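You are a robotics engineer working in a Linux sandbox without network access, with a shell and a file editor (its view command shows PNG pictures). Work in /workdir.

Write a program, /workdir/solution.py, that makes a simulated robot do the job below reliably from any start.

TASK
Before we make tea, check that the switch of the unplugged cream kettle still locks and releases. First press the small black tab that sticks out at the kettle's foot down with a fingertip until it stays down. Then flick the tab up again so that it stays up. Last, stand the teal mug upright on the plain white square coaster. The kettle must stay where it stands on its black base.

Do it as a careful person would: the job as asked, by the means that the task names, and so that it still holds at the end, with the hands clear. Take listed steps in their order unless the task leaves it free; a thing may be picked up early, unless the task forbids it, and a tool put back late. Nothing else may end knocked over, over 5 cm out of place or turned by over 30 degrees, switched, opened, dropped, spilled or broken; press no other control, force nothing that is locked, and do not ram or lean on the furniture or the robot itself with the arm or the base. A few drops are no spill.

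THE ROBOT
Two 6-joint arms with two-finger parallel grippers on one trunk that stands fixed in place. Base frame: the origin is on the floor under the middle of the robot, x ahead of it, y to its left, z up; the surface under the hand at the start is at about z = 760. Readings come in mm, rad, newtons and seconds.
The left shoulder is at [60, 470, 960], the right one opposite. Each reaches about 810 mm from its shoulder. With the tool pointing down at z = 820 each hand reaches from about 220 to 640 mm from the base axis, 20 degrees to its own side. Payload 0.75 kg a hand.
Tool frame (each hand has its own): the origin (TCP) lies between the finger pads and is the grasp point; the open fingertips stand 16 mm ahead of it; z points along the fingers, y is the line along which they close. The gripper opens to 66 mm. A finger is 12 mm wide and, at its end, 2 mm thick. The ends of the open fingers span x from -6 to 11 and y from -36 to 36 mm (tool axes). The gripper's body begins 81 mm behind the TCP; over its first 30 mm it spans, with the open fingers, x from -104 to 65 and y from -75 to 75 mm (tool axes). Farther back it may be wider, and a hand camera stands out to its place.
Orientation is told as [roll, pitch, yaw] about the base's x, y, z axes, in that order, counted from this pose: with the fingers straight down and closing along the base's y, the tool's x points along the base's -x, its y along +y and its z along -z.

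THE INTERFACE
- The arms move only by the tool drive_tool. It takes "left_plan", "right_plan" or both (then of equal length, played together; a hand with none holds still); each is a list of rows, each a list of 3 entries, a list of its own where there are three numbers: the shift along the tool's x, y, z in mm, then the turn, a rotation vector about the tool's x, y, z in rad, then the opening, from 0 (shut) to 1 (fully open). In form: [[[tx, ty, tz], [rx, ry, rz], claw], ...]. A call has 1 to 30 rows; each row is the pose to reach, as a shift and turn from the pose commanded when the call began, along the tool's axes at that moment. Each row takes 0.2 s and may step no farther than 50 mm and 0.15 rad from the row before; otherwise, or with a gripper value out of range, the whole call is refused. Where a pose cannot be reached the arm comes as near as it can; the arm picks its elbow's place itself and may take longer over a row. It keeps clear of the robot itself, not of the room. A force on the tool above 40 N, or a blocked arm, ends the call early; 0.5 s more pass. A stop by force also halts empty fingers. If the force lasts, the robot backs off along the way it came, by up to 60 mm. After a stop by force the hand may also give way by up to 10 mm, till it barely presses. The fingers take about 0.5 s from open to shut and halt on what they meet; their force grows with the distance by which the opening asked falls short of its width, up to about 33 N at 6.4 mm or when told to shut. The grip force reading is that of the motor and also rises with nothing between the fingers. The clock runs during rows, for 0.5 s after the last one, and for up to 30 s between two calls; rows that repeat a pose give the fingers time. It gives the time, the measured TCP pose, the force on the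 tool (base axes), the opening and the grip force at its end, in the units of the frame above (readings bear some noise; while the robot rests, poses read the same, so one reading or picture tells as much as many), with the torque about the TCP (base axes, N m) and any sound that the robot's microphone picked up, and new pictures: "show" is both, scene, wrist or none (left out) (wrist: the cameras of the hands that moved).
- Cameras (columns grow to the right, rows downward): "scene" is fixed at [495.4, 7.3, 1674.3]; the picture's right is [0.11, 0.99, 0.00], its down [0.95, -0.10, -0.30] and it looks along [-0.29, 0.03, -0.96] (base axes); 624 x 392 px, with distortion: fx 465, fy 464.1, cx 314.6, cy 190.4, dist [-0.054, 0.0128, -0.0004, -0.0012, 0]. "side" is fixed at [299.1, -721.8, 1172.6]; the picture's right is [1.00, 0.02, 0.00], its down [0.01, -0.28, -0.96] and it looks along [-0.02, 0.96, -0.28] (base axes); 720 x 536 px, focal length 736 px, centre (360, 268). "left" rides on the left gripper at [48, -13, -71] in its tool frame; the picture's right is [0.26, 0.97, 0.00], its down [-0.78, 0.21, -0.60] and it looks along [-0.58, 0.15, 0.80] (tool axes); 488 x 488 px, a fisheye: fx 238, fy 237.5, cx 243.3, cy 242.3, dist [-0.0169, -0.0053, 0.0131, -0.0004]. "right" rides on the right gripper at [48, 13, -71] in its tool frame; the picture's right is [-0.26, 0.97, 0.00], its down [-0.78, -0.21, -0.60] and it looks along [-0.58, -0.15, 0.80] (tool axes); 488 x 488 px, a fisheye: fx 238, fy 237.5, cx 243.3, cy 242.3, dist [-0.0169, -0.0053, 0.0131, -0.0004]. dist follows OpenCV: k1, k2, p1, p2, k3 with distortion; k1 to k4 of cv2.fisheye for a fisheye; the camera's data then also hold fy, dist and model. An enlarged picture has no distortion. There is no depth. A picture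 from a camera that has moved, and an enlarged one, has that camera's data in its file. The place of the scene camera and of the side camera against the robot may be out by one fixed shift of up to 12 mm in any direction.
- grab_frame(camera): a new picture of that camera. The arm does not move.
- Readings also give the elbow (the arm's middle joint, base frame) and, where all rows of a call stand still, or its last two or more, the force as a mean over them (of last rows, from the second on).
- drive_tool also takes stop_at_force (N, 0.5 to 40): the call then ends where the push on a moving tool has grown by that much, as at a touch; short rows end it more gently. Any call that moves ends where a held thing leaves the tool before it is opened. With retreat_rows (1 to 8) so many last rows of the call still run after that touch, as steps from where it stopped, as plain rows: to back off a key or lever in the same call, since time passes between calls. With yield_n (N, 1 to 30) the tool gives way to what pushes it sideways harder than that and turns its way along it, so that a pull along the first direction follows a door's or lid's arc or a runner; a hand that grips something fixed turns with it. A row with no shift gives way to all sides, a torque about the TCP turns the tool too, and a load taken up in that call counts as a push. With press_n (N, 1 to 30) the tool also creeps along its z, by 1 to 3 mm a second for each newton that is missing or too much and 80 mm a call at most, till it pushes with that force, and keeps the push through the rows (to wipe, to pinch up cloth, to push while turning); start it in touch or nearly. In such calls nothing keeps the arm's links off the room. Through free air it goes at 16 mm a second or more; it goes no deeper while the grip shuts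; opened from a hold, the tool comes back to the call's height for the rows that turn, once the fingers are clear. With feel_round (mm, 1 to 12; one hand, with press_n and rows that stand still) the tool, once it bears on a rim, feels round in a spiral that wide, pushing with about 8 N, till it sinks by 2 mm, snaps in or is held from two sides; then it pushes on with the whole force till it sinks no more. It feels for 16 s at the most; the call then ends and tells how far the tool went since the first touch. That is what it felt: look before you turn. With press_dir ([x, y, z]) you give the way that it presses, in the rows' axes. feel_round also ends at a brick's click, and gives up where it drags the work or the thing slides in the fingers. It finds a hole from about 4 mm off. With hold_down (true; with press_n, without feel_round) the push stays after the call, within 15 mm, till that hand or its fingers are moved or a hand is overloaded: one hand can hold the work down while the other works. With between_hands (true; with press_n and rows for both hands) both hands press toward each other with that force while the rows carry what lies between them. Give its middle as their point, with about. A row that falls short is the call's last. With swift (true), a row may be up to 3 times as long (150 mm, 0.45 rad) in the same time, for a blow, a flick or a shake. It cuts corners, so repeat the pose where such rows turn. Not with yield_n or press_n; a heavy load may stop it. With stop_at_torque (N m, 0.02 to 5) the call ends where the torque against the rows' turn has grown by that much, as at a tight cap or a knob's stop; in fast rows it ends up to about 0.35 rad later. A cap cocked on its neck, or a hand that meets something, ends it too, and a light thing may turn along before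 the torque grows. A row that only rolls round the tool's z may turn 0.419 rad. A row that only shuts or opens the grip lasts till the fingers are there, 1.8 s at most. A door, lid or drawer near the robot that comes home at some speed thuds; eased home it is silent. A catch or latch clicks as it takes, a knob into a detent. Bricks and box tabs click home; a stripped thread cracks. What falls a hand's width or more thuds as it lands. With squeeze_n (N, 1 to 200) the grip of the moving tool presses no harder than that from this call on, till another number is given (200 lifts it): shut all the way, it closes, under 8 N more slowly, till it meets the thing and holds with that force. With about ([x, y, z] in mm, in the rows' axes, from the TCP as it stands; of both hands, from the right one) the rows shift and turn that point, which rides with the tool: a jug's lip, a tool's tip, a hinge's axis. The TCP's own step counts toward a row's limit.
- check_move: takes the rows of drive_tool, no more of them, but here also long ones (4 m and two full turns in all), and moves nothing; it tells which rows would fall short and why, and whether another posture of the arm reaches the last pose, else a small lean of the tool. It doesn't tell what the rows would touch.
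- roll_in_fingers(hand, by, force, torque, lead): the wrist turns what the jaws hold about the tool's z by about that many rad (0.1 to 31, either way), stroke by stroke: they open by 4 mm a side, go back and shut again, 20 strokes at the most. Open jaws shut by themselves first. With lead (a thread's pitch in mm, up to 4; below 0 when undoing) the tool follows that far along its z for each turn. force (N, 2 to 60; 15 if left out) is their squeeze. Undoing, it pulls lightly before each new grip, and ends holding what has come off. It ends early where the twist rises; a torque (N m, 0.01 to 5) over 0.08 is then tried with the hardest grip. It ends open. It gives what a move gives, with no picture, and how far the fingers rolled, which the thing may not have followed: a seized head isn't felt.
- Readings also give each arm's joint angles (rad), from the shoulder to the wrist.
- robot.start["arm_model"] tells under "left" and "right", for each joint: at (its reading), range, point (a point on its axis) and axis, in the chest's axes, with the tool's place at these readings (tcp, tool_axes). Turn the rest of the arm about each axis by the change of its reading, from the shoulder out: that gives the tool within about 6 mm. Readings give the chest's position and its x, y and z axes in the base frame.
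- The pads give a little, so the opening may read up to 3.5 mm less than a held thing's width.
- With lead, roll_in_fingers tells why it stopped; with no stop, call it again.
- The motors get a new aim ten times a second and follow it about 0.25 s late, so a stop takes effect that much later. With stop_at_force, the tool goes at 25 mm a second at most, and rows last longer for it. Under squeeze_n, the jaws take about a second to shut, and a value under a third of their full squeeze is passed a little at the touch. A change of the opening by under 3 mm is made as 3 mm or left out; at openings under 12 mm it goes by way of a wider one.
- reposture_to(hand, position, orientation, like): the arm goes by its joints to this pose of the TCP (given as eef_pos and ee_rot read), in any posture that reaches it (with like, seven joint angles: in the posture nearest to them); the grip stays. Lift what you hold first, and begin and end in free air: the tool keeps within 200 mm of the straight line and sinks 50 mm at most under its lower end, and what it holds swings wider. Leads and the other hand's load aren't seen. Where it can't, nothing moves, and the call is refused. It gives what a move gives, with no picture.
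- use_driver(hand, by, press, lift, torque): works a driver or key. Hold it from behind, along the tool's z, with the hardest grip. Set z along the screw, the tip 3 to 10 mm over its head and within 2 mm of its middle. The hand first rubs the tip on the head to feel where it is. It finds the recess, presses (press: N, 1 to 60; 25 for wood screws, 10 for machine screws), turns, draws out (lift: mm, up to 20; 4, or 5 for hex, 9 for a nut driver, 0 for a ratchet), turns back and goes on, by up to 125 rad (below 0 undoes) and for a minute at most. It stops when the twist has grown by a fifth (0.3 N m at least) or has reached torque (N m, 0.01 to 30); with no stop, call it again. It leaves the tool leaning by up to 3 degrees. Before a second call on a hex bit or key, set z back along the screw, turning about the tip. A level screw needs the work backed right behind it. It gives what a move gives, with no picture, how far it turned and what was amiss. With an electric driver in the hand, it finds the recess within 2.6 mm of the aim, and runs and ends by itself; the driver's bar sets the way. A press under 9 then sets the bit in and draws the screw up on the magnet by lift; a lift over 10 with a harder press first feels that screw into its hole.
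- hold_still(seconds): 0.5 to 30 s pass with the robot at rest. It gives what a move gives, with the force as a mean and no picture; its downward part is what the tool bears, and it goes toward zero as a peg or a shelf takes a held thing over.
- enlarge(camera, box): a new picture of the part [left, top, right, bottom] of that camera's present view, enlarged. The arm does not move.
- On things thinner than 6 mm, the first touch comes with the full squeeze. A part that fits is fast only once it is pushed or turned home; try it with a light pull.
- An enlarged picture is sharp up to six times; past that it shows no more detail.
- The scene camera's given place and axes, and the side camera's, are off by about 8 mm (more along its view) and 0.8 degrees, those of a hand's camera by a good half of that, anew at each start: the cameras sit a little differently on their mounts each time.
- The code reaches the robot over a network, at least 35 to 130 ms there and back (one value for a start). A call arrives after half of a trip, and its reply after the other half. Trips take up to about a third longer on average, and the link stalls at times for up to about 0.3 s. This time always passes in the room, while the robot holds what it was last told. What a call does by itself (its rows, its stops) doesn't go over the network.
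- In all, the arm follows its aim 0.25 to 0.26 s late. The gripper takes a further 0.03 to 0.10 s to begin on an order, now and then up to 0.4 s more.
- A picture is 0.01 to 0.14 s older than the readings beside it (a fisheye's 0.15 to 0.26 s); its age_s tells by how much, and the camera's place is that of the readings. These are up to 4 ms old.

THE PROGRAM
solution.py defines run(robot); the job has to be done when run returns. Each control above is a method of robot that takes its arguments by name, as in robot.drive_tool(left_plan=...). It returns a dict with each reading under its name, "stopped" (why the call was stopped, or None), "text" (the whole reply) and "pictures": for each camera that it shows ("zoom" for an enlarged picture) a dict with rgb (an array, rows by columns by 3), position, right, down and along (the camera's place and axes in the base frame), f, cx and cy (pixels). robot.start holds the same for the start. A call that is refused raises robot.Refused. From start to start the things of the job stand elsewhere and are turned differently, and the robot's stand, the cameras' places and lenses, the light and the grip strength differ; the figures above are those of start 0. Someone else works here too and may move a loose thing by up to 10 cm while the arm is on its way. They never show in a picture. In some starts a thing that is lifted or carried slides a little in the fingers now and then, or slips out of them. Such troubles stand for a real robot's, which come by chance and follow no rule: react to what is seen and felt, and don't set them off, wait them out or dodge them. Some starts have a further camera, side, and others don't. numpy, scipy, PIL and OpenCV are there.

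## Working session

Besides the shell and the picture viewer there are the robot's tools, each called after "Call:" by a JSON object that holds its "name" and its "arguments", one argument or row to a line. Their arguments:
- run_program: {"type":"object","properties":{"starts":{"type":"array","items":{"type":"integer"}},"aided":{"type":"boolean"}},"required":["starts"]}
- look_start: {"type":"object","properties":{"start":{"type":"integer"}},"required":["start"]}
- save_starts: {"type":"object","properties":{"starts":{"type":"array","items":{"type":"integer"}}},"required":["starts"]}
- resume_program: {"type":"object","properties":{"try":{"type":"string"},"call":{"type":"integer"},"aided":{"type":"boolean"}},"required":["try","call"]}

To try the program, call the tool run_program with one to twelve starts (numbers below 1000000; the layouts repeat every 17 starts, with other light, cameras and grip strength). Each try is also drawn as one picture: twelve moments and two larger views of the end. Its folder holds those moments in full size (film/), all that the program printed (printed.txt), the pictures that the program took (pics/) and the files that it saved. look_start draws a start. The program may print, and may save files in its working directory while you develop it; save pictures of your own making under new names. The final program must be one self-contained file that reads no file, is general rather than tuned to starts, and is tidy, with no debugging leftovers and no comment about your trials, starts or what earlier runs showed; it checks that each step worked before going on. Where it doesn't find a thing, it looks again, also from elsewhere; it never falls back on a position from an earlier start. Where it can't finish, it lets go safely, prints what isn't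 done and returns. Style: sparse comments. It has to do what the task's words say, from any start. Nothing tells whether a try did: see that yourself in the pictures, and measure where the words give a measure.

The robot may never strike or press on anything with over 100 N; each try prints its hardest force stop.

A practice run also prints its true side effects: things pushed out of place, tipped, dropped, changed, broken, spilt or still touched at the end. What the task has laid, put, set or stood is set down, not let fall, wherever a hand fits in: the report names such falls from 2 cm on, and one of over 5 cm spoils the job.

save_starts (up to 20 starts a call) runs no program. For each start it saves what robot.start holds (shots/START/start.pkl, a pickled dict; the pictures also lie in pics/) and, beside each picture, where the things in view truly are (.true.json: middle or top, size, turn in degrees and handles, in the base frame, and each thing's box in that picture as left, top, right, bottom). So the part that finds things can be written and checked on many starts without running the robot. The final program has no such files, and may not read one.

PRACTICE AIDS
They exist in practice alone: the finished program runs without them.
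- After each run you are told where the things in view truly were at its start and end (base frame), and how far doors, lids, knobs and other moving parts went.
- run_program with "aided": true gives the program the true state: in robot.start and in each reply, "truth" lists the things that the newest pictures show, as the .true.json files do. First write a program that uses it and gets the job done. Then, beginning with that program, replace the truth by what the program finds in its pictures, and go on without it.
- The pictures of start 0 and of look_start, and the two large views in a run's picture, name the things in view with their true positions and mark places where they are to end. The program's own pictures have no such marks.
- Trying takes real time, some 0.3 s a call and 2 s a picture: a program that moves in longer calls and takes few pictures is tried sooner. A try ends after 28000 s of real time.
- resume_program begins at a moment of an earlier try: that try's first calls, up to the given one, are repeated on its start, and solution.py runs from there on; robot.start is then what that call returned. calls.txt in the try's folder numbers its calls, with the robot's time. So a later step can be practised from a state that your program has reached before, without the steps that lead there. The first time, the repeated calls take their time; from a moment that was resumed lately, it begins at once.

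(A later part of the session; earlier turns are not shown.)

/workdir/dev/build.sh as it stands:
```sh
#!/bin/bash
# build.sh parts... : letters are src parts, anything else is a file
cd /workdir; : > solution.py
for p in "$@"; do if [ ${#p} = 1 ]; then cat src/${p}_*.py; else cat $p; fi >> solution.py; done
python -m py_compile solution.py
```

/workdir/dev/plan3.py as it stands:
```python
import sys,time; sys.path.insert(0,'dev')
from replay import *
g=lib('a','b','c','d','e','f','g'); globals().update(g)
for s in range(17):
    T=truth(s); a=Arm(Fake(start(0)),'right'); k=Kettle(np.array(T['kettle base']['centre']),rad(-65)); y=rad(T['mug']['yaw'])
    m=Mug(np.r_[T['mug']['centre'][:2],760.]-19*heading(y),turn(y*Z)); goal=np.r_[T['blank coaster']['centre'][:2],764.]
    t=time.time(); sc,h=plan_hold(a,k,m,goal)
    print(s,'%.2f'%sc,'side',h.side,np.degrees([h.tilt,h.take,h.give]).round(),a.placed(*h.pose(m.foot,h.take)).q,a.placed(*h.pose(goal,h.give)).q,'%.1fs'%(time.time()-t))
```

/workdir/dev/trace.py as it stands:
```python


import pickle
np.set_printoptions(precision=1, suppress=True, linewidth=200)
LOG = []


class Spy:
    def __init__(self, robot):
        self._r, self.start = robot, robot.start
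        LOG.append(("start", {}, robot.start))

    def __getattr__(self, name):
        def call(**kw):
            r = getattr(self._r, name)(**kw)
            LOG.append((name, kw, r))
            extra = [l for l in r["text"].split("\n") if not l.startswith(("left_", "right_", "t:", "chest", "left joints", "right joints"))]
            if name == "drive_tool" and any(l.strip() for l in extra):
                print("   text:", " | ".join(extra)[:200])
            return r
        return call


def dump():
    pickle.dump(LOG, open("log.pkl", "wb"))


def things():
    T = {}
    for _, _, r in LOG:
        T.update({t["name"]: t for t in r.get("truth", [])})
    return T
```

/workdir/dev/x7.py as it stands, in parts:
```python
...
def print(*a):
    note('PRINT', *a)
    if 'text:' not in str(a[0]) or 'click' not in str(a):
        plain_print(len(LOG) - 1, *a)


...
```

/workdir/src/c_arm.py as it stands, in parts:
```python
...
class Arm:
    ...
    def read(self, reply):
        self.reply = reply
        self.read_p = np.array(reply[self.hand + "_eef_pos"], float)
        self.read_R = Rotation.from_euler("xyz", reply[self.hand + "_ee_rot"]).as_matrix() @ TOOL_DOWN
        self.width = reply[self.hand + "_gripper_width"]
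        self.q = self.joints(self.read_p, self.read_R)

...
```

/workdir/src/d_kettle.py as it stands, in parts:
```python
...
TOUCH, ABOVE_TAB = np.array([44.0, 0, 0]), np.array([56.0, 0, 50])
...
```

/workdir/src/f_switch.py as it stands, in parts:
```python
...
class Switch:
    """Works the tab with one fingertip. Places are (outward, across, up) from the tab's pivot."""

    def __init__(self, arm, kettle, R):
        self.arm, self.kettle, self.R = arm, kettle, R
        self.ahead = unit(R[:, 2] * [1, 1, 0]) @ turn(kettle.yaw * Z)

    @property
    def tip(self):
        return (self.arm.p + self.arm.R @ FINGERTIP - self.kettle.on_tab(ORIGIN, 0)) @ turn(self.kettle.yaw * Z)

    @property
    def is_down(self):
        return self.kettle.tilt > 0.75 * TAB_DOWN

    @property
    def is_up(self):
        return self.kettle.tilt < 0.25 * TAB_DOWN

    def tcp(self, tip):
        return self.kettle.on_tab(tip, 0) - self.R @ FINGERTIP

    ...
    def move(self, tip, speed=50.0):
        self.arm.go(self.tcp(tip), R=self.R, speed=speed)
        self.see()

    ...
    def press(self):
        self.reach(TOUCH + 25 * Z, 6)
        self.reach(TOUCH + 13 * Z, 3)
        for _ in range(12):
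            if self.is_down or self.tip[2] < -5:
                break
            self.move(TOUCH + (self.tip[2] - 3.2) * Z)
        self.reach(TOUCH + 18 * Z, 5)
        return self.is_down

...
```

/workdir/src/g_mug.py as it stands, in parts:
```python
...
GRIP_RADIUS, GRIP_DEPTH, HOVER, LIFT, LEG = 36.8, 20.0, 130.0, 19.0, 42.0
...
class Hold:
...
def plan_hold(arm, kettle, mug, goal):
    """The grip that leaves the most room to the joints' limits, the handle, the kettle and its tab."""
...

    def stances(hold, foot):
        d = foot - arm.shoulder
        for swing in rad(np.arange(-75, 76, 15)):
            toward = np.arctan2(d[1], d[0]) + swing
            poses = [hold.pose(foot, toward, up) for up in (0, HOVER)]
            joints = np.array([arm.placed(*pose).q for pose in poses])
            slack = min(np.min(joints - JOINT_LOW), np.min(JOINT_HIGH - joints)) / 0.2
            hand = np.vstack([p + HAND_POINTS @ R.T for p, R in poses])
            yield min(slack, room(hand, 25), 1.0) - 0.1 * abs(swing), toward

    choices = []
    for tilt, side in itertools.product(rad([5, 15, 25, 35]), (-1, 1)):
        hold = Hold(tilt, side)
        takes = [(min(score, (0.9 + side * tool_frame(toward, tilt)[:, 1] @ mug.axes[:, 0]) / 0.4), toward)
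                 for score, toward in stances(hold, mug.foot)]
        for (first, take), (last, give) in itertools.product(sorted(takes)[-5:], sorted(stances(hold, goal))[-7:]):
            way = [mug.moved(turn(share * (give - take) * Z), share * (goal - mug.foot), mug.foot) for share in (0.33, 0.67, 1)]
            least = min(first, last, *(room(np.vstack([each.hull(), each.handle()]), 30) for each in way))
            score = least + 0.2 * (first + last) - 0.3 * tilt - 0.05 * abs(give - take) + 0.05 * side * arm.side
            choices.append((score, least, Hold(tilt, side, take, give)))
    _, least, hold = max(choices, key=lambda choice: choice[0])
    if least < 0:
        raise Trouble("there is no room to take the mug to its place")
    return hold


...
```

Call:
{"name": "run_program", "arguments": {
  "starts": [2,6,7,13],
  "aided": true
}}

```text
start 2: the program ran to its end; ended at 134 s after 97 calls; force stops 0; side effects: none; picture: runs/010_start2/film.png
truly, at the start (base frame, mm): kettle switch middle [447.0, 169.0, 798.0], turned to 0.0 degrees (shut 0.0, open 14.0); mug middle [504.0, -96.0, 807.0], turned -17.0 degrees; blank coaster middle [338.0, -41.0, 762.0], turned -10.0 degrees; kettle lid middle [403.0, 270.0, 975.0], turned to -0.0 degrees (shut 0.0, open 82.0); kettle middle [431.0, 267.0, 874.0], turned -5.0 degrees; kettle base middle [400.0, 270.0, 771.0], turned -5.0 degrees; gift tag middle [580.0, 30.0, 761.0], turned -88.0 degrees; gift tag middle [580.0, 100.0, 761.0], turned -86.0 degrees; kettle cord middle [394.0, 423.0, 769.0]; embosser plate middle [705.0, -170.0, 796.0], slid to 0.0 (shut 0.0, open 185.0)
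truly, at the end (base frame, mm): kettle switch middle [447.0, 169.0, 798.0], turned to 0.0 degrees (shut 0.0, open 14.0); mug middle [353.0, -46.0, 811.0], turned -24.0 degrees; blank coaster middle [338.0, -41.0, 762.0], turned -11.0 degrees; kettle lid middle [403.0, 270.0, 975.0], turned to -0.0 degrees (shut 0.0, open 82.0); kettle middle [431.0, 267.0, 874.0], turned -5.0 degrees; kettle cord middle [394.0, 423.0, 769.0]; kettle plug middle [440.0, 470.0, 774.0], turned -90.0 degrees; kettle base middle [400.0, 270.0, 771.0], turned -5.0 degrees; tape dispenser middle [570.0, -380.0, 796.0], turned -90.0 degrees; seal press lever middle [687.0, 530.0, 912.0], turned to -0.0 degrees (shut 0.0, open 38.0); foil press power switch middle [655.0, -413.0, 796.0], slid to 0.0 (shut 0.0, open 12.0)
truly, parts that move: kettle switch turns from 0 (shut) to 14 (open) degrees: 0 at the start, 0 to 14 on the way, 0 at the end; kettle lid turns from 0 (shut) to 82 (open) degrees: -0 at the start, -0 to -0 on the way, -0 at the end; embosser plate slides from 0 (shut) to 185 (open) mm: 0 at the start, 0 to 0 on the way, 0 at the end; seal press lever turns from 0 (shut) to 38 (open) degrees: -0 at the start, -0 to -0 on the way, -0 at the end; foil press power switch slides from 0 (shut) to 12 (open) mm: 0 at the start, 0 to 0 on the way, 0 at the end; embosser roller turns from 0 (shut) to 360 (open) degrees: 0 at the start, 0 to 0 on the way, 0 at the end
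97 done

start 6: the program ran to its end; ended at 184 s after 133 calls; force stops 0; side effects: none; picture: runs/010_start6/film.png
truly, at the start (base frame, mm): kettle switch middle [397.0, 169.0, 798.0], turned to 0.0 degrees (shut 0.0, open 14.0); mug middle [406.0, 58.0, 807.0], turned -1.0 degrees; blank coaster middle [256.0, 40.0, 762.0], turned 72.0 degrees; kettle lid middle [354.0, 270.0, 975.0], turned to -0.0 degrees (shut 0.0, open 82.0); kettle middle [381.0, 267.0, 874.0], turned -5.0 degrees; kettle plug middle [390.0, 470.0, 774.0], turned -90.0 degrees; kettle cord middle [345.0, 423.0, 769.0]; seal press lever middle [637.0, 530.0, 912.0], turned to -0.0 degrees (shut 0.0, open 38.0); kettle base middle [350.0, 270.0, 771.0], turned -5.0 degrees; gift tag middle [530.0, 30.0, 761.0], turned -88.0 degrees; gift tag middle [530.0, 100.0, 761.0], turned -86.0 degrees; seal press ram middle [665.0, 530.0, 797.0], slid to -0.0 (shut 0.0, open 16.0); embosser plate middle [655.0, -170.0, 796.0], slid to 0.0 (shut 0.0, open 185.0); seal press middle [650.0, 530.0, 797.0], turned -90.0 degrees; hole punch lever middle [638.0, 680.0, 883.0], turned to -0.0 degrees (shut 0.0, open 32.0); blank card middle [700.0, 330.0, 761.0], turned -89.0 degrees
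truly, at the end (base frame, mm): kettle switch middle [397.0, 169.0, 798.0], turned to 0.0 degrees (shut 0.0, open 14.0); mug middle [275.0, 50.0, 811.0], turned 12.0 degrees; blank coaster middle [256.0, 40.0, 762.0], turned 72.0 degrees; kettle lid middle [354.0, 270.0, 975.0], turned to -0.0 degrees (shut 0.0, open 82.0); kettle middle [381.0, 267.0, 874.0], turned -5.0 degrees; kettle cord middle [345.0, 423.0, 769.0]; kettle plug middle [390.0, 470.0, 774.0], turned -90.0 degrees; seal press lever middle [637.0, 530.0, 912.0], turned to -0.0 degrees (shut 0.0, open 38.0); kettle base middle [350.0, 270.0, 771.0], turned -5.0 degrees; tape dispenser middle [520.0, -380.0, 796.0], turned -90.0 degrees; foil press power switch middle [605.0, -413.0, 796.0], slid to 0.0 (shut 0.0, open 12.0); hole punch lever middle [638.0, 680.0, 883.0], turned to -0.0 degrees (shut 0.0, open 32.0)
truly, parts that move: kettle switch turns from 0 (shut) to 14 (open) degrees: 0 at the start, 0 to 14 on the way, 0 at the end; kettle lid turns from 0 (shut) to 82 (open) degrees: -0 at the start, -0 to -0 on the way, -0 at the end; seal press lever turns from 0 (shut) to 38 (open) degrees: -0 at the start, -0 to -0 on the way, -0 at the end; seal press ram slides from 0 (shut) to 16 (open) mm: -0 at the start, -0 to -0 on the way, -0 at the end; embosser plate slides from 0 (shut) to 185 (open) mm: 0 at the start, 0 to 0 on the way, 0 at the end; hole punch lever turns from 0 (shut) to 32 (open) degrees: -0 at the start, -0 to -0 on the way, -0 at the end; foil press power switch slides from 0 (shut) to 12 (open) mm: 0 at the start, 0 to 0 on the way, 0 at the end; embosser roller turns from 0 (shut) to 360 (open) degrees: 0 at the start, 0 to 0 on the way, 0 at the end
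133 done

start 7: the program ran to its end; ended at 129 s after 93 calls; force stops 0; side effects: none; picture: runs/010_start7/film.png
truly, at the start (base frame, mm): kettle switch middle [447.0, 119.0, 798.0], turned to 0.0 degrees (shut 0.0, open 14.0); mug middle [390.0, -164.0, 807.0], turned -13.0 degrees; blank coaster middle [460.0, 37.0, 762.0], turned -8.0 degrees; kettle lid middle [403.0, 220.0, 975.0], turned to -0.0 degrees (shut 0.0, open 82.0); kettle middle [431.0, 217.0, 874.0], turned -5.0 degrees; kettle base middle [400.0, 220.0, 771.0], turned -5.0 degrees; gift tag middle [580.0, -20.0, 761.0], turned -88.0 degrees; gift tag middle [580.0, 50.0, 761.0], turned -86.0 degrees; kettle cord middle [394.0, 373.0, 769.0]
truly, at the end (base frame, mm): kettle switch middle [447.0, 119.0, 798.0], turned to 0.0 degrees (shut 0.0, open 14.0); mug middle [474.0, 31.0, 811.0], turned -4.0 degrees; blank coaster middle [460.0, 37.0, 762.0], turned -8.0 degrees; kettle lid middle [404.0, 220.0, 975.0], turned to -0.0 degrees (shut 0.0, open 82.0); kettle plug middle [440.0, 420.0, 774.0], turned -90.0 degrees; kettle cord middle [394.0, 373.0, 769.0]; kettle middle [431.0, 217.0, 874.0], turned -5.0 degrees; tape dispenser middle [570.0, -430.0, 796.0], turned -90.0 degrees; seal press lever middle [687.0, 480.0, 912.0], turned to -0.0 degrees (shut 0.0, open 38.0); kettle base middle [400.0, 220.0, 771.0], turned -5.0 degrees
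truly, parts that move: kettle switch turns from 0 (shut) to 14 (open) degrees: 0 at the start, 0 to 14 on the way, 0 at the end; kettle lid turns from 0 (shut) to 82 (open) degrees: -0 at the start, -0 to -0 on the way, -0 at the end; seal press lever turns from 0 (shut) to 38 (open) degrees: -0 at the start, -0 to -0 on the way, -0 at the end; embosser plate slides from 0 (shut) to 185 (open) mm: 0 at the start, 0 to 0 on the way, 0 at the end
93 done

start 13: the program ran to its end; ended at 161 s after 138 calls; force stops 0; side effects: none; picture: runs/010_start13/film.png
truly, at the start (base frame, mm): kettle switch middle [447.0, 69.0, 798.0], turned to 0.0 degrees (shut 0.0, open 14.0); mug middle [457.0, -92.0, 807.0], turned -104.0 degrees; blank coaster middle [331.0, -184.0, 762.0], turned -51.0 degrees; kettle lid middle [403.0, 170.0, 975.0], turned to -0.0 degrees (shut 0.0, open 82.0); kettle middle [431.0, 167.0, 874.0], turned -5.0 degrees; kettle base middle [400.0, 170.0, 771.0], turned -5.0 degrees; kettle cord middle [394.0, 323.0, 769.0]; gift tag middle [580.0, -70.0, 761.0], turned -88.0 degrees; gift tag middle [580.0, 0.0, 761.0], turned -86.0 degrees; kettle plug middle [440.0, 370.0, 774.0], turned -90.0 degrees
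truly, at the end (base frame, mm): kettle switch middle [449.0, 70.0, 798.0], turned to 0.0 degrees (shut 0.0, open 14.0); mug middle [325.0, -200.0, 811.0], turned -109.0 degrees; blank coaster middle [331.0, -184.0, 762.0], turned -51.0 degrees; kettle lid middle [404.0, 171.0, 975.0], turned to -0.0 degrees (shut 0.0, open 82.0); kettle plug middle [440.0, 370.0, 774.0], turned -90.0 degrees; kettle cord middle [394.0, 323.0, 769.0]; kettle middle [432.0, 168.0, 874.0], turned -4.0 degrees; seal press lever middle [687.0, 430.0, 912.0], turned to -0.0 degrees (shut 0.0, open 38.0); tape dispenser middle [570.0, -480.0, 796.0], turned -90.0 degrees; hole punch lever middle [687.0, 580.0, 883.0], turned to -0.0 degrees (shut 0.0, open 32.0); kettle base middle [400.0, 170.0, 771.0], turned -5.0 degrees
truly, parts that move: kettle switch turns from 0 (shut) to 14 (open) degrees: 0 at the start, 0 to 14 on the way, 0 at the end; kettle lid turns from 0 (shut) to 82 (open) degrees: -0 at the start, -0 to -0 on the way, -0 at the end; seal press lever turns from 0 (shut) to 38 (open) degrees: -0 at the start, -0 to -0 on the way, -0 at the end; hole punch lever turns from 0 (shut) to 32 (open) degrees: -0 at the start, -0 to -0 on the way, -0 at the end; foil press power switch slides from 0 (shut) to 12 (open) mm: 0 at the start, 0 to 0 on the way, 0 at the end; embosser plate slides from 0 (shut) to 185 (open) mm: 0 at the start, 0 to 0 on the way, 0 at the end; embosser roller turns from 0 (shut) to 360 (open) degrees: 0 at the start, 0 to 0 on the way, 0 at the end; card table left drawer slides from 0 (shut) to 360 (open) mm: 0 at the start, 0 to 0 on the way, 0 at the end
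138 done
```

```bash
cd /workdir; grep -v '^[0-9]* coas' runs/010_start13/notes.txt | cut -c1-150 | sed -n '1,62p'; echo; tail -22 runs/010_start7/notes.txt | cut -c1-170; grep -h 'cal' runs/010*/notes.txt
```

```text
4 cal left 0.90579253
8 cal right 0.98639643
9 survey [410.9 176.9   0. ] 296.0 [469.6 -67.8 760. ] [ 342.1 -175.8  764. ]
11 mug sup 0.86 n121 foot [468.4 -70.8 760. ] lean 0.0 C [ 342.1 -175.8] | true [461.6 -73.6] 760.0 0 [331.0, -184.0] w 65.9 depth -111 
13 mug sup 0.88 n121 foot [466.9 -71.1 760. ] lean 0.0 C [ 342.1 -175.8] | true [461.6 -73.6] 760.0 0 [331.0, -184.0] w 65.9 depth -69 
15 mug sup 0.85 n113 foot [467.6 -16.5 760. ] lean 0.0 C [ 342.1 -175.8] | true [465.9 -19.6] 760.0 0 [331.0, -184.0] w 65.9 depth -30 
18 mug sup 0.88 n122 foot [471.1 -15.  760. ] lean 0.0 C [ 342.1 -175.8] | true [465.9 -19.6] 760.0 0 [331.0, -184.0] w 65.9 depth -109 
20 mug sup 0.85 n121 foot [470.7 -15.5 760. ] lean 0.0 C [ 342.1 -175.8] | true [465.9 -19.6] 760.0 0 [331.0, -184.0] w 65.9 depth -69 
22 mug sup 0.87 n112 foot [470.3 -15.5 760. ] lean 0.0 C [ 342.1 -175.8] | true [465.9 -19.6] 760.0 0 [331.0, -184.0] w 65.9 depth -32 
24 mug sup 0.91 n104 foot [470.1 -15.4 760. ] lean 0.0 C [ 342.1 -175.8] | true [465.9 -19.6] 760.0 0 [331.0, -184.0] w 65.9 depth -3 
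26 mug sup 0.87 n97 foot [469.8 -15.6 760. ] lean 0.0 C [ 342.1 -175.8] | true [465.9 -19.6] 760.0 0 [331.0, -184.0] w 65.9 depth 20 
27 hold [15.  63.1 46.9] -1 spot [ 546. -168.  760.]
29 held sup 0.84 n67 foot [467.5 -16.4 772. ] lean 1.0 C [ 342.1 -175.8] | true [463.6 -18.6] 771.0 1 [331.0, -184.0] w 5.2 depth 22 
31 held sup 0.83 n67 foot [468.6 -15.4 781.4] lean 0.3 C [ 342.1 -175.8] | true [464.6 -19.6] 780.0 0 [331.0, -184.0] w 5.2 depth 22 
33 held sup 0.91 n67 foot [487.4 -53.9 778.4] lean 0.2 C [ 342.1 -175.8] | true [482.9 -57.9] 777.0 0 [331.0, -184.0] w 5.2 depth 22 
35 held sup 0.84 n67 foot [503.7 -88.7 780.4] lean 0.2 C [ 342.1 -175.8] | true [499.1 -92.4] 779.0 0 [331.0, -184.0] w 5.2 depth 22 
37 held sup 0.79 n67 foot [ 525.5 -127.8  778.6] lean 0.2 C [ 342.1 -175.8] | true [ 520.3 -130.9] 777.0 0 [331.0, -184.0] w 5.2 depth 22 
39 held sup 0.81 n67 foot [ 544.5 -165.3  778.5] lean 0.1 C [ 342.1 -175.8] | true [ 539.5 -168.5] 777.0 0 [331.0, -184.0] w 5.2 depth 22 
41 held sup 0.80 n67 foot [ 545.5 -167.   779. ] lean 0.2 C [ 342.1 -175.8] | true [ 540.5 -169.5] 777.0 0 [331.0, -184.0] w 5.2 depth 22 
44 set down [ 546.5 -166.4  760.7]
47 mug sup 0.81 n116 foot [ 547.4 -166.8  760. ] lean 0.0 C [ 342.1 -175.8] | true [ 541.5 -169.5] 760.0 0 [331.0, -184.0] w 65.9 depth -51 
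50 survey [410.9 176.9   0. ] 296.0 [ 549.5 -161.4  760. ] [ 342.1 -175.8  764. ]
53 tip [106.7 -10.4 141.7] tilt 0.0 sup 0.87 1.00 n18 true 0.0 [431.0, 167.0] -5.0 
55 tip [55.2  0.8 50.6] tilt 0.1 sup 0.88 1.00 n16 true 0.0 [431.0, 167.0] -5.0 
57 tip [43.7  1.  24.7] tilt 0.3 sup 0.87 1.00 n14 true 0.0 [431.0, 167.0] -5.0 
59 tip [41.9  0.4 14.9] tilt 0.2 sup 0.86 0.92 n12 true 0.0 [431.0, 167.0] -5.0 
61 tip [45.3  0.4 11.2] tilt 0.2 sup 0.86 0.96 n11 true 0.0 [431.0, 167.0] -5.0 
63 tip [43.5 -1.1  7.8] tilt 0.1 sup 0.87 1.00 n10 true 0.0 [431.0, 167.0] -5.0 
65 tip [43.7 -1.   5.8] tilt 0.9 sup 0.88 1.00 n10 true 0.8 [431.0, 167.0] -5.0 
67 tip [44.8  0.5  1.3] tilt 6.7 sup 0.89 0.94 n10 true 5.1 [431.0, 167.0] -5.0 
68 PRINT    text: heard: click
69 tip [44.3  1.7 -1.5] tilt 14.0 sup 0.91 0.99 n12 true 14.0 [431.0, 167.0] -5.0 
71 tip [43.7 -3.  12.6] tilt 14.4 sup 0.85 0.94 n18 true 14.0 [431.0, 167.0] -5.0 
73 tip [44.9  1.  18.4] tilt 14.3 sup 0.86 0.92 n20 true 14.0 [431.0, 167.0] -5.0 
75 tip [ 59.7 -24.7  18.8] tilt 14.1 sup 0.92 1.00 n16 true 14.0 [431.0, 167.0] -5.0 
77 tip [ 58.1 -24.6 -11.7] tilt 14.0 sup 0.90 0.90 n12 true 14.0 [431.0, 167.0] -5.0 
79 tip [ 58.  -24.2 -25.2] tilt 14.0 sup 0.87 0.83 n5 true 14.0 [431.0, 167.0] -5.0 
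81 tip [ 42.8  -8.9 -28.2] tilt 13.8 sup 0.91 1.00 n10 true 14.0 [431.0, 167.0] -5.0 
83 tip [ 40.9  -7.  -24.4] tilt 13.9 sup 0.91 1.00 n7 true 13.9 [431.0, 167.0] -5.0 
85 tip [ 42.9  -7.1 -23.2] tilt 13.9 sup 0.89 1.00 n7 true 14.0 [431.0, 167.0] -5.0 
87 tip [ 42.4  -8.6 -22.8] tilt 14.0 sup 0.89 1.00 n8 true 14.0 [431.0, 167.0] -5.0 
89 tip [ 42.5  -9.7 -21.4] tilt 13.6 sup 0.90 0.95 n9 true 13.6 [431.0, 167.0] -5.0 
91 tip [ 42.7  -9.4 -19.9] tilt 12.3 sup 0.89 1.00 n7 true 12.3 [432.0, 168.0] -5.0 
92 PRINT    text: heard: click
93 tip [ 43.   -6.5 -15. ] tilt 4.1 sup 0.89 0.33 n2 true 0.0 [432.0, 168.0] -4.0 
95 tip [ 42.1  -6.2 -11.2] tilt 2.6 sup 0.90 0.67 n4 true -0.0 [432.0, 168.0] -4.0 
97 tip [ 58.8 -24.5  -9.7] tilt 2.6 sup 0.88 0.00 n0 true 0.0 [432.0, 168.0] -4.0 
99 tip [ 62.1 -29.3  22.7] tilt -0.4 sup 0.87 1.00 n10 true 0.0 [432.0, 168.0] -4.0 
103 survey [410.9 176.9   0. ] 296.0 [ 549.4 -161.3  760. ] [ 342.1 -175.8  764. ]
105 mug sup 0.85 n121 foot [ 549.1 -167.4  760. ] lean 0.0 C [ 342.1 -175.8] | true [ 541.5 -169.5] 760.0 0 [331.0, -184.0] w 65.9 depth -106 
107 mug sup 0.80 n121 foot [ 547.3 -168.2  760. ] lean 0.0 C [ 342.1 -175.8] | true [ 541.5 -169.5] 760.0 0 [331.0, -184.0] w 65.9 depth -67 
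109 mug sup 0.78 n111 foot [ 547.4 -167.6  760. ] lean 0.0 C [ 342.1 -175.8] | true [ 541.5 -169.5] 760.0 0 [331.0, -184.0] w 65.9 depth -32 
111 mug sup 0.70 n105 foot [ 546.9 -167.8  760. ] lean 0.0 C [ 342.1 -175.8] | true [ 541.5 -169.5] 760.0 0 [331.0, -184.0] w 65.9 depth -4 
113 mug sup 0.77 n97 foot [ 546.1 -167.6  760. ] lean 0.0 C [ 342.1 -175.8] | true [ 541.5 -169.5] 760.0 0 [331.0, -184.0] w 65.9 depth 19 
114 hold [15.  32.2 46.2] -1 spot None
116 held sup 0.75 n69 foot [ 540.7 -169.4  772.8] lean 1.6 C [ 342.1 -175.8] | true [ 536.3 -172.1] 768.0 2 [331.0, -184.0] w 5.2 depth 23 
118 held sup 0.75 n69 foot [ 540.7 -165.3  782.5] lean 0.5 C [ 342.1 -175.8] | true [ 536.1 -167.9] 779.0 1 [331.0, -184.0] w 4.8 depth 23 
120 held sup 0.71 n69 foot [ 501.7 -166.8  778.1] lean 0.4 C [ 342.1 -175.8] | true [ 497.2 -169.4] 775.0 1 [331.0, -184.0] w 4.8 depth 23 
122 held sup 0.74 n69 foot [ 459.5 -168.7  779.8] lean 0.2 C [ 342.1 -175.8] | true [ 455.6 -171.1] 777.0 1 [331.0, -184.0] w 4.8 depth 23 
124 held sup 0.65 n69 foot [ 417.8 -176.2  779.3] lean 0.2 C [ 339.5 -188.9] | true [ 414.  -178.8] 774.0 1 [331.0, -184.0] w 4.8 depth 23 
126 held sup 0.52 n69 foot [ 377.4 -180.5  779.9] lean 0.7 C [ 338.5 -185.7] | true [ 373.1 -183.4] 775.0 0 [331.0, -184.0] w 4.8 depth 23 
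128 held sup 0.57 n70 foot [ 339.6 -184.1  777.3] lean 1.1 C [ 338.  -181.9] | true [ 334.2 -187. ] 777.0 0 [331.0, -184.0] w 4.8 depth 21 

69 mug sup 0.82 n82 foot [ 365.  -156.1  760. ] lean 0.0 C [449.3  33.9] | true [ 371.5 -159.7] 760.0 0 [460.0, 37.0] w 66.0 depth 17 
70 hold [35.  74.1 66.7] -1 spot None
72 held sup 0.96 n56 foot [ 360.4 -163.6  771.4] lean 3.0 C [449.3  33.9] | true [ 364.8 -164.4] 770.0 3 [460.0, 37.0] w 8.1 depth 19 
72 coas sup 0.00 n0 foot [ 360.4 -163.6  771.4] lean 3.0 C [449.3  33.9] | true [ 364.8 -164.4] 770.0 3 [460.0, 37.0] w 8.1 depth 19 False
74 held sup 0.97 n56 foot [ 362.4 -164.6  779.1] lean 0.6 C [449.3  33.9] | true [ 367.9 -165.1] 780.0 1 [460.0, 37.0] w 8.1 depth 19 
74 coas sup 0.00 n0 foot [ 362.4 -164.6  779.1] lean 0.6 C [449.3  33.9] | true [ 367.9 -165.1] 780.0 1 [460.0, 37.0] w 8.1 depth 19 False
76 held sup 0.92 n56 foot [ 378.9 -124.2  784.8] lean 0.8 C [449.3  33.9] | true [ 384.9 -123.1] 784.0 2 [460.0, 37.0] w 8.1 depth 20 
76 coas sup 0.00 n0 foot [ 378.9 -124.2  784.8] lean 0.8 C [449.3  33.9] | true [ 384.9 -123.1] 784.0 2 [460.0, 37.0] w 8.1 depth 20 False
78 held sup 0.92 n55 foot [396.9 -86.7 776.1] lean 0.2 C [449.3  33.9] | true [402.  -84.8] 775.0 1 [460.0, 37.0] w 8.1 depth 20 
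78 coas sup 0.00 n0 foot [396.9 -86.7 776.1] lean 0.2 C [449.3  33.9] | true [402.  -84.8] 775.0 1 [460.0, 37.0] w 8.1 depth 20 False
80 held sup 0.93 n55 foot [412.2 -48.9 779.6] lean 0.3 C [449.3  33.9] | true [416.1 -45.5] 779.0 2 [460.0, 37.0] w 8.1 depth 20 
80 coas sup 0.33 n3 foot [412.2 -48.9 779.6] lean 0.3 C [449.3  33.9] | true [416.1 -45.5] 779.0 2 [460.0, 37.0] w 8.1 depth 20 False
82 held sup 0.85 n56 foot [430.2 -10.3 779.5] lean 0.2 C [449.3  33.9] | true [433.3  -6.2] 777.0 2 [460.0, 37.0] w 7.8 depth 20 
82 coas sup 1.00 n8 foot [430.2 -10.3 779.5] lean 0.2 C [449.3  33.9] | true [433.3  -6.2] 777.0 2 [460.0, 37.0] w 7.8 depth 20 False
84 held sup 0.64 n55 foot [447.2  28.  777.4] lean 0.5 C [449.3  33.9] | true [449.4  32.1] 774.0 3 [460.0, 37.0] w 7.8 depth 20 
84 coas sup 0.97 n37 foot [447.2  28.  776.4] lean 0.4 C [459.   32.5] | true [449.4  32.1] 774.0 3 [460.0, 37.0] w 7.8 depth 20 True
86 held sup 0.62 n54 foot [458.9  32.4 779.5] lean 0.4 C [459.   32.5] | true [460.4  38.1] 777.0 3 [460.0, 37.0] w 7.8 depth 20 
86 coas sup 0.93 n44 foot [458.9  32.4 780.2] lean 0.5 C [460.6  31.6] | true [460.4  38.1] 777.0 3 [460.0, 37.0] w 7.8 depth 20 True
88 set down [459.9  34.7 764.5]
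91 mug sup 0.58 n120 foot [457.2  25.9 764. ] lean 0.0 C [460.6  31.6] | true [455.   32.3] 764.0 0 [460.0, 37.0] w 66.0 depth -59 
91 coas sup 1.00 n36 foot [457.2  25.9 764. ] lean 0.0 C [463.6  31.3] | true [455.   32.3] 764.0 0 [460.0, 37.0] w 66.0 depth -60 True
93 PRINT done
4 cal left 0.90579253
8 cal right 0.98639643
4 cal left 0.85068005
8 cal right 1.0
4 cal left 0.8925029
8 cal right 1.0
4 cal left 0.9277066
8 cal right 0.9763144
```

```bash
cd /workdir; for s in 2 6 7; do echo == $s; grep tip runs/010_start$s/notes.txt | cut -c1-110 | awk 'NR>=5 && NR<=20'; done; grep -v 'tip' runs/010_start2/notes.txt | cut -c1-170 | sed -n '5,24p'
```

```text
== 2
22 tip [44.5  0.2 11.8] tilt 0.5 sup 0.87 0.96 n14 true 0.0 [431.0, 267.0] -5.0 
24 tip [45.6  0.5  8.9] tilt 0.3 sup 0.87 1.00 n12 true 0.0 [431.0, 267.0] -5.0 
26 tip [45.9  0.7  8.5] tilt 0.4 sup 0.86 1.00 n12 true 0.0 [431.0, 267.0] -5.0 
28 tip [44.5  1.5  7.3] tilt 0.5 sup 0.84 0.96 n13 true 0.0 [431.0, 267.0] -5.0 
30 tip [42.7  0.5  4.5] tilt 1.6 sup 0.85 0.96 n14 true 1.8 [431.0, 267.0] -5.0 
32 tip [42.5 -1.2 -0.7] tilt 14.7 sup 0.91 0.99 n15 true 14.0 [431.0, 267.0] -5.0 
34 tip [43.6  0.4 15.8] tilt 14.9 sup 0.86 1.00 n19 true 14.0 [431.0, 267.0] -5.0 
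36 tip [ 56.5 -28.8  15.5] tilt 14.5 sup 0.87 0.94 n21 true 14.0 [431.0, 267.0] -5.0 
38 tip [ 54.5 -25.5 -10.5] tilt 14.5 sup 0.85 0.94 n17 true 14.0 [431.0, 267.0] -5.0 
40 tip [ 57.9 -24.4 -26. ] tilt 14.3 sup 0.84 0.92 n13 true 14.0 [431.0, 267.0] -5.0 
42 tip [ 53.2 -25.9 -28.8] tilt 14.3 sup 0.83 0.92 n13 true 14.0 [431.0, 267.0] -5.0 
44 tip [ 53.1 -26.4 -28.9] tilt 14.2 sup 0.84 0.92 n13 true 14.0 [431.0, 267.0] -5.0 
46 tip [ 56.3 -25.3 -25.5] tilt 14.3 sup 0.85 0.99 n13 true 14.0 [431.0, 267.0] -5.0 
48 tip [ 44.7  -6.  -25.1] tilt 14.5 sup 0.85 0.89 n12 true 14.0 [431.0, 267.0] -5.0 
50 tip [ 43.   -5.7 -21.8] tilt 14.4 sup 0.85 0.90 n10 true 14.0 [431.0, 267.0] -5.0 
52 tip [ 43.8  -6.1 -19.6] tilt 12.5 sup 0.90 0.87 n9 true 12.5 [431.0, 267.0] -5.0 
== 6
59 tip [43.3  0.4  9.5] tilt 0.1 sup 0.81 0.91 n14 true 0.0 [381.0, 267.0] -5.0 
61 tip [44.3  0.3  5.8] tilt 0.3 sup 0.84 0.88 n13 true 0.2 [381.0, 267.0] -5.0 
63 tip [44.8  0.4  5.6] tilt 0.7 sup 0.86 0.82 n12 true 0.8 [381.0, 267.0] -5.0 
65 tip [44.   0.1  2.8] tilt 4.4 sup 0.86 0.87 n13 true 4.5 [381.0, 267.0] -5.0 
67 tip [43.1 -0.  -1.1] tilt 14.0 sup 0.85 0.84 n16 true 14.0 [381.0, 267.0] -5.0 
69 tip [45.5 -0.1 18.7] tilt 14.2 sup 0.80 0.94 n19 true 14.0 [381.0, 267.0] -5.0 
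71 tip [ 53.1 -27.7  15.5] tilt 13.6 sup 0.85 0.91 n22 true 14.0 [381.0, 267.0] -5.0 
73 tip [ 55.1 -25.4 -12.6] tilt 13.5 sup 0.80 0.83 n17 true 14.0 [381.0, 267.0] -5.0 
75 tip [ 54.9 -25.1 -26.4] tilt 13.9 sup 0.78 0.85 n15 true 14.0 [381.0, 267.0] -5.0 
77 tip [ 43.5  -6.  -26.2] tilt 13.8 sup 0.85 0.82 n11 true 14.0 [381.0, 267.0] -5.0 
79 tip [ 43.5  -5.1 -22.9] tilt 13.9 sup 0.85 0.87 n9 true 14.0 [381.0, 267.0] -5.0 
81 tip [ 43.4  -5.8 -20.9] tilt 13.7 sup 0.83 0.81 n10 true 13.8 [381.0, 267.0] -5.0 
83 tip [ 43.1  -6.  -20.2] tilt 13.1 sup 0.85 0.78 n10 true 13.4 [381.0, 267.0] -5.0 
85 tip [ 44.3  -5.9 -15.6] tilt 8.3 sup 0.83 0.69 n9 true 7.9 [381.0, 267.0] -5.0 
87 tip [ 45.1  -3.7 -12.2] tilt -0.3 sup 0.88 0.90 n7 true 0.0 [381.0, 267.0] -5.0 
89 tip [ 56.8 -27.8 -15. ] tilt -0.6 sup 0.79 0.96 n8 true 0.0 [381.0, 267.0] -5.0 
== 7
22 tip [43.3 -0.3  9.7] tilt -0.5 sup 0.79 0.95 n16 true 0.0 [431.0, 217.0] -5.0 
24 tip [43.  -1.   6.4] tilt -0.5 sup 0.81 0.89 n16 true 0.1 [431.0, 217.0] -5.0 
26 tip [45.4 -0.1  5.6] tilt 0.9 sup 0.78 0.83 n14 true 1.5 [431.0, 217.0] -5.0 
28 tip [44.5  0.   2.7] tilt 5.4 sup 0.82 0.80 n15 true 6.5 [431.0, 217.0] -5.0 
30 tip [42.9  0.2 -1.4] tilt 14.1 sup 0.82 0.86 n17 true 14.0 [431.0, 217.0] -5.0 
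32 tip [43.4  0.1 15.9] tilt 13.7 sup 0.77 0.96 n18 true 14.0 [431.0, 217.0] -5.0 
34 tip [ 53.8 -28.8  15.8] tilt 13.1 sup 0.78 0.84 n25 true 14.0 [431.0, 217.0] -5.0 
36 tip [ 52.8 -25.  -12.1] tilt 14.0 sup 0.70 0.91 n21 true 14.0 [431.0, 217.0] -5.0 
38 tip [ 54.  -26.2 -25. ] tilt 13.5 sup 0.66 0.89 n19 true 14.0 [431.0, 217.0] -5.0 
40 tip [ 45.3  -4.8 -27.8] tilt 13.9 sup 0.74 0.79 n15 true 14.0 [431.0, 217.0] -5.0 
42 tip [ 45.4  -4.1 -25.3] tilt 13.7 sup 0.77 0.77 n14 true 14.0 [431.0, 217.0] -5.0 
44 tip [ 44.6  -5.6 -21.4] tilt 14.4 sup 0.77 0.75 n13 true 14.0 [431.0, 217.0] -5.0 
46 tip [ 45.4  -5.6 -20.8] tilt 13.5 sup 0.76 0.84 n13 true 13.7 [431.0, 217.0] -5.0 
48 tip [ 45.2  -4.9 -19.3] tilt 12.2 sup 0.75 0.73 n13 true 11.8 [431.0, 217.0] -5.0 
50 tip [ 44.   -3.4 -14.8] tilt -0.5 sup 0.81 0.86 n11 true 0.0 [431.0, 217.0] -5.0 
52 tip [ 54.6 -28.  -14.7] tilt -0.4 sup 0.69 0.88 n16 true 0.0 [431.0, 217.0] -5.0 
66 survey [403.  260.1   0. ] 295.0 [491.2 -96.6 760. ] [342.3 -50.4 764. ]
68 mug sup 0.96 n121 foot [491.9 -95.4 760. ] lean 0.0 C [342.3 -50.4] | true [485.8 -90.4] 760.0 0 [338.0, -41.0] w 65.9 depth -113 
68 coas sup 1.00 n80 foot [491.9 -95.4 760. ] lean 0.0 C [344.  -50.5] | true [485.8 -90.4] 760.0 0 [338.0, -41.0] w 65.9 depth -117 True
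70 mug sup 0.97 n115 foot [493.2 -95.5 760. ] lean 0.0 C [344.  -50.5] | true [485.8 -90.4] 760.0 0 [338.0, -41.0] w 65.9 depth -62 
72 mug sup 0.94 n109 foot [492.8 -95.8 760. ] lean 0.0 C [344.  -50.5] | true [485.8 -90.4] 760.0 0 [338.0, -41.0] w 65.9 depth -31 
74 mug sup 0.97 n103 foot [492.1 -95.8 760. ] lean 0.0 C [344.  -50.5] | true [485.8 -90.4] 760.0 0 [338.0, -41.0] w 65.9 depth -2 
76 mug sup 0.93 n99 foot [492.4 -96.  760. ] lean 0.0 C [344.  -50.5] | true [485.8 -90.4] 760.0 0 [338.0, -41.0] w 65.9 depth 19 
77 hold [ 5.  55.9 56.1] -1 spot None
79 held sup 0.85 n69 foot [487.  -97.1 772.9] lean 0.4 C [344.  -50.5] | true [481.4 -91.9] 770.0 1 [338.0, -41.0] w 4.0 depth 22 
79 coas sup 1.00 n58 foot [487.1 -97.2 774.1] lean 1.1 C [342.9 -52.5] | true [481.4 -91.9] 770.0 1 [338.0, -41.0] w 4.0 depth 22 True
81 held sup 0.86 n69 foot [448.1 -86.  782.1] lean 0.5 C [342.9 -52.5] | true [441.4 -80.9] 779.0 0 [338.0, -41.0] w 4.0 depth 22 
81 coas sup 1.00 n80 foot [448.2 -85.8 782.7] lean 0.3 C [343.9 -50.5] | true [441.4 -80.9] 779.0 0 [338.0, -41.0] w 4.0 depth 22 True
83 held sup 0.75 n70 foot [408.8 -73.3 776. ] lean 0.4 C [343.9 -50.5] | true [400.4 -67.9] 775.0 0 [338.0, -41.0] w 4.0 depth 20 
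83 coas sup 1.00 n61 foot [408.8 -73.2 776.2] lean 0.6 C [345.  -48.6] | true [400.4 -67.9] 775.0 0 [338.0, -41.0] w 4.0 depth 20 True
85 held sup 0.68 n70 foot [370.3 -56.  778.6] lean 0.4 C [345.  -48.6] | true [360.4 -50.9] 777.0 1 [338.0, -41.0] w 4.0 depth 20 
85 coas sup 1.00 n46 foot [370.3 -56.  779.1] lean 0.3 C [346.1 -46. ] | true [360.4 -50.9] 777.0 1 [338.0, -41.0] w 4.0 depth 20 True
87 held sup 0.62 n70 foot [347.3 -47.6 779.2] lean 0.2 C [346.1 -46. ] | true [337.4 -42.9] 778.0 1 [338.0, -41.0] w 4.0 depth 20 
87 coas sup 1.00 n39 foot [347.3 -47.6 779. ] lean 0.2 C [346.7 -44.7] | true [337.4 -42.9] 778.0 1 [338.0, -41.0] w 4.0 depth 20 True
89 held sup 0.61 n70 foot [345.2 -44.3 780.5] lean 0.4 C [346.7 -44.7] | true [335.4 -39.9] 779.0 1 [338.0, -41.0] w 4.0 depth 20 
89 coas sup 1.00 n42 foot [345.3 -44.3 780.6] lean 0.5 C [346.9 -44.3] | true [335.4 -39.9] 779.0 1 [338.0, -41.0] w 4.0 depth 20 True
```

```bash
cd /workdir; python - <<'E'
s=open('src/f_switch.py').read()
s=s.replace('''    def tcp(self, tip):''','''    @property
    def clicked(self):
        return "click" in self.arm.reply["text"]

    def tcp(self, tip):''')
s=s.replace('''        for _ in range(12):
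            if self.is_down or self.tip[2] < -5:
                break
            self.move(TOUCH + (self.tip[2] - 3.2) * Z)
''','''        for _ in range(14):
            self.move(TOUCH + (self.tip[2] - 3.2) * Z)
            if self.clicked or self.is_down or self.tip[2] < -5:
                break
''')
s=s.replace('''        for _ in range(12):
            if self.is_up or self.tip[2] > -11.5:
                break
''','''        for _ in range(14):
            if self.clicked or self.is_up or self.tip[2] > -11.5:
                break
''')
open('src/f_switch.py','w').write(s)
s=open('src/g_mug.py').read()
s=s.replace("def stances(hold, foot):","def stances(hold, foot, height):").replace("for up in (0, HOVER)]","for up in (0, height)]")
s=s.replace("stances(hold, mug.foot)]","stances(hold, mug.foot, HOVER)]").replace("sorted(stances(hold, goal))","sorted(stances(hold, goal, 90))")
s=s.replace("- 0.3 * tilt - 0.05","- 1.5 * tilt ** 2 - 0.05")
open('src/g_mug.py','w').write(s)
s=open('dev/plan3.py').read().replace("sc,h=plan_hold(a,k,m,goal)","h=plan_hold(a,k,m,goal); sc=0")
open('dev/plan3.py','w').write(s)
E
python dev/plan3.py; dev/build.sh a b c d e f g h dev/trace.py dev/x7.py
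cat > dev/sum.py <<'E'
import sys,glob,re
import numpy as np
for d in sorted(glob.glob('/workdir/runs/%s_*'%sys.argv[1]),key=lambda d:int(d.split('start')[-1])):
    L=[l.rstrip() for l in open(d+'/notes.txt')]
    sup=lambda tag:[float(l.split('sup ')[1].split()[0]) for l in L if len(l.split())>1 and l.split()[1]==tag and 'sup ' in l]
    holds=[l.split('hold')[1].split('spot')[0].strip() for l in L if ' hold ' in l]
    depth=[int(l.split('depth ')[1].split()[0]) for l in L if ' held ' in l]
    mugs=[l for l in L if ' mug sup' in l]; last=[l for l in L if ' coas ' in l][-1:]
    off=''
    if last and 'true' in last[0]:
        v=[float(x) for x in re.findall(r'-?\d+\.?\d*',last[0].split('true')[1])]; off='off %.1f'%np.hypot(v[0]-v[4],v[1]-v[5])
    K=[l.split('true')[1].split(None,1)[1] for l in L if ' tip ' in l and 'true' in l]
    print(d.split('/')[-1],'cal',[l.split()[-1][:4] for l in L if ' cal ' in l],'sw n%d min %.2f'%(len(sup('tip')),min(sup('tip') or [0])),'mug n%d min %.2f'%(len(sup('mug')),min(sup('mug') or [0])),'held min %.2f'%min(sup('held') or [0]),'depth',depth and (max(depth),min(depth)),holds,off,K and K[0]!=K[-1] and (K[0],K[-1]) or '',[l[:90] for l in L if 'PRINT' in l and 'click' not in l and not l.endswith('PRINT done')])
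E
```

```text
0 0.00 side -1 [ 5. 45. 64.] [ 0.87 -0.8   1.3  -0.01  0.98  0.08] [ 1.19 -0.69  1.09 -0.01  1.08  0.08] 0.4s
1 0.00 side -1 [ 5. 43. 61.] [ 0.81 -0.57  0.88 -0.01  1.17  0.07] [ 1.14 -0.75  1.2  -0.01  1.03  0.08] 0.4s
2 0.00 side -1 [ 5. 57. 57.] [ 0.79 -0.55  0.85  0.02  1.19 -0.21] [ 1.07 -0.74  1.18 -0.01  1.04  0.08] 0.4s
3 0.00 side -1 [15. 26. 38.] [ 0.81 -0.75  1.24 -0.12  0.84  0.43] [ 1.   -0.5   0.76 -0.1   1.07  0.39] 0.4s
4 0.00 side -1 [ 5. 44. 63.] [ 0.85 -0.84  1.37 -0.01  0.95  0.08] [ 1.18 -0.91  1.48 -0.01  0.91  0.09] 0.4s
5 0.00 side -1 [15. 34. 51.] [ 0.66 -0.58  0.92 -0.02  0.97  0.08] [ 0.96 -0.59  0.92 -0.02  0.98  0.08] 0.4s
6 0.00 side -1 [25. 58. 69.] [ 1.08 -0.56  0.92 -0.04  0.78  0.09] [ 1.28 -0.81  1.37 -0.06  0.58  0.12] 0.4s
7 0.00 side -1 [25. 45. 52.] [ 0.89 -1.07  1.85 -0.12  0.36  0.21] [ 0.97 -0.46  0.71 -0.04  0.88  0.08] 0.4s
8 0.00 side -1 [ 5. 54. 67.] [ 1.01 -0.73  1.17 -0.01  1.04  0.08] [ 1.24 -0.78  1.25 -0.01  1.01  0.08] 0.3s
9 0.00 side -1 [ 5. 66. 84.] [ 0.68 -0.82  1.35  0.05  0.97 -0.5 ] [ 0.99 -0.5   0.72  0.04  1.27 -0.49] 0.4s
10 0.00 side -1 [ 5. 31. 47.] [ 0.89 -0.86  1.42 -0.04  0.93  0.37] [ 1.17 -0.78  1.25 -0.03  1.02  0.36] 0.4s
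11 0.00 side -1 [ 5. 43. 52.] [ 0.84 -0.85  1.39 -0.01  0.94  0.09] [ 0.97 -0.53  0.79 -0.01  1.22  0.07] 0.4s
12 0.00 side -1 [ 5. 45. 54.] [ 0.87 -0.93  1.54 -0.01  0.87  0.09] [ 1.01 -0.54  0.8  -0.01  1.22  0.07] 0.4s
13 0.00 side -1 [ 5. 45. 47.] [ 0.85 -0.54  0.82 -0.01  1.2   0.07] [ 0.91 -1.06  1.75 -0.01  0.8   0.1 ] 0.3s
14 0.00 side -1 [ 5. 40. 65.] [ 0.78 -0.81  1.33 -0.01  0.97  0.08] [ 1.21 -0.8   1.29 -0.01  0.99  0.08] 0.4s
15 0.00 side 1 [ 5. 25. 50.] [ 0.65 -0.55  0.84 -0.02  1.2   0.21] [ 1.07 -0.8   1.28 -0.02  1.    0.21] 0.4s
16 0.00 side -1 [ 5. 66. 90.] [ 0.95 -0.85  1.4   0.02  0.94 -0.2 ] [ 1.09 -0.49  0.72  0.04  1.27 -0.49] 0.4s
```

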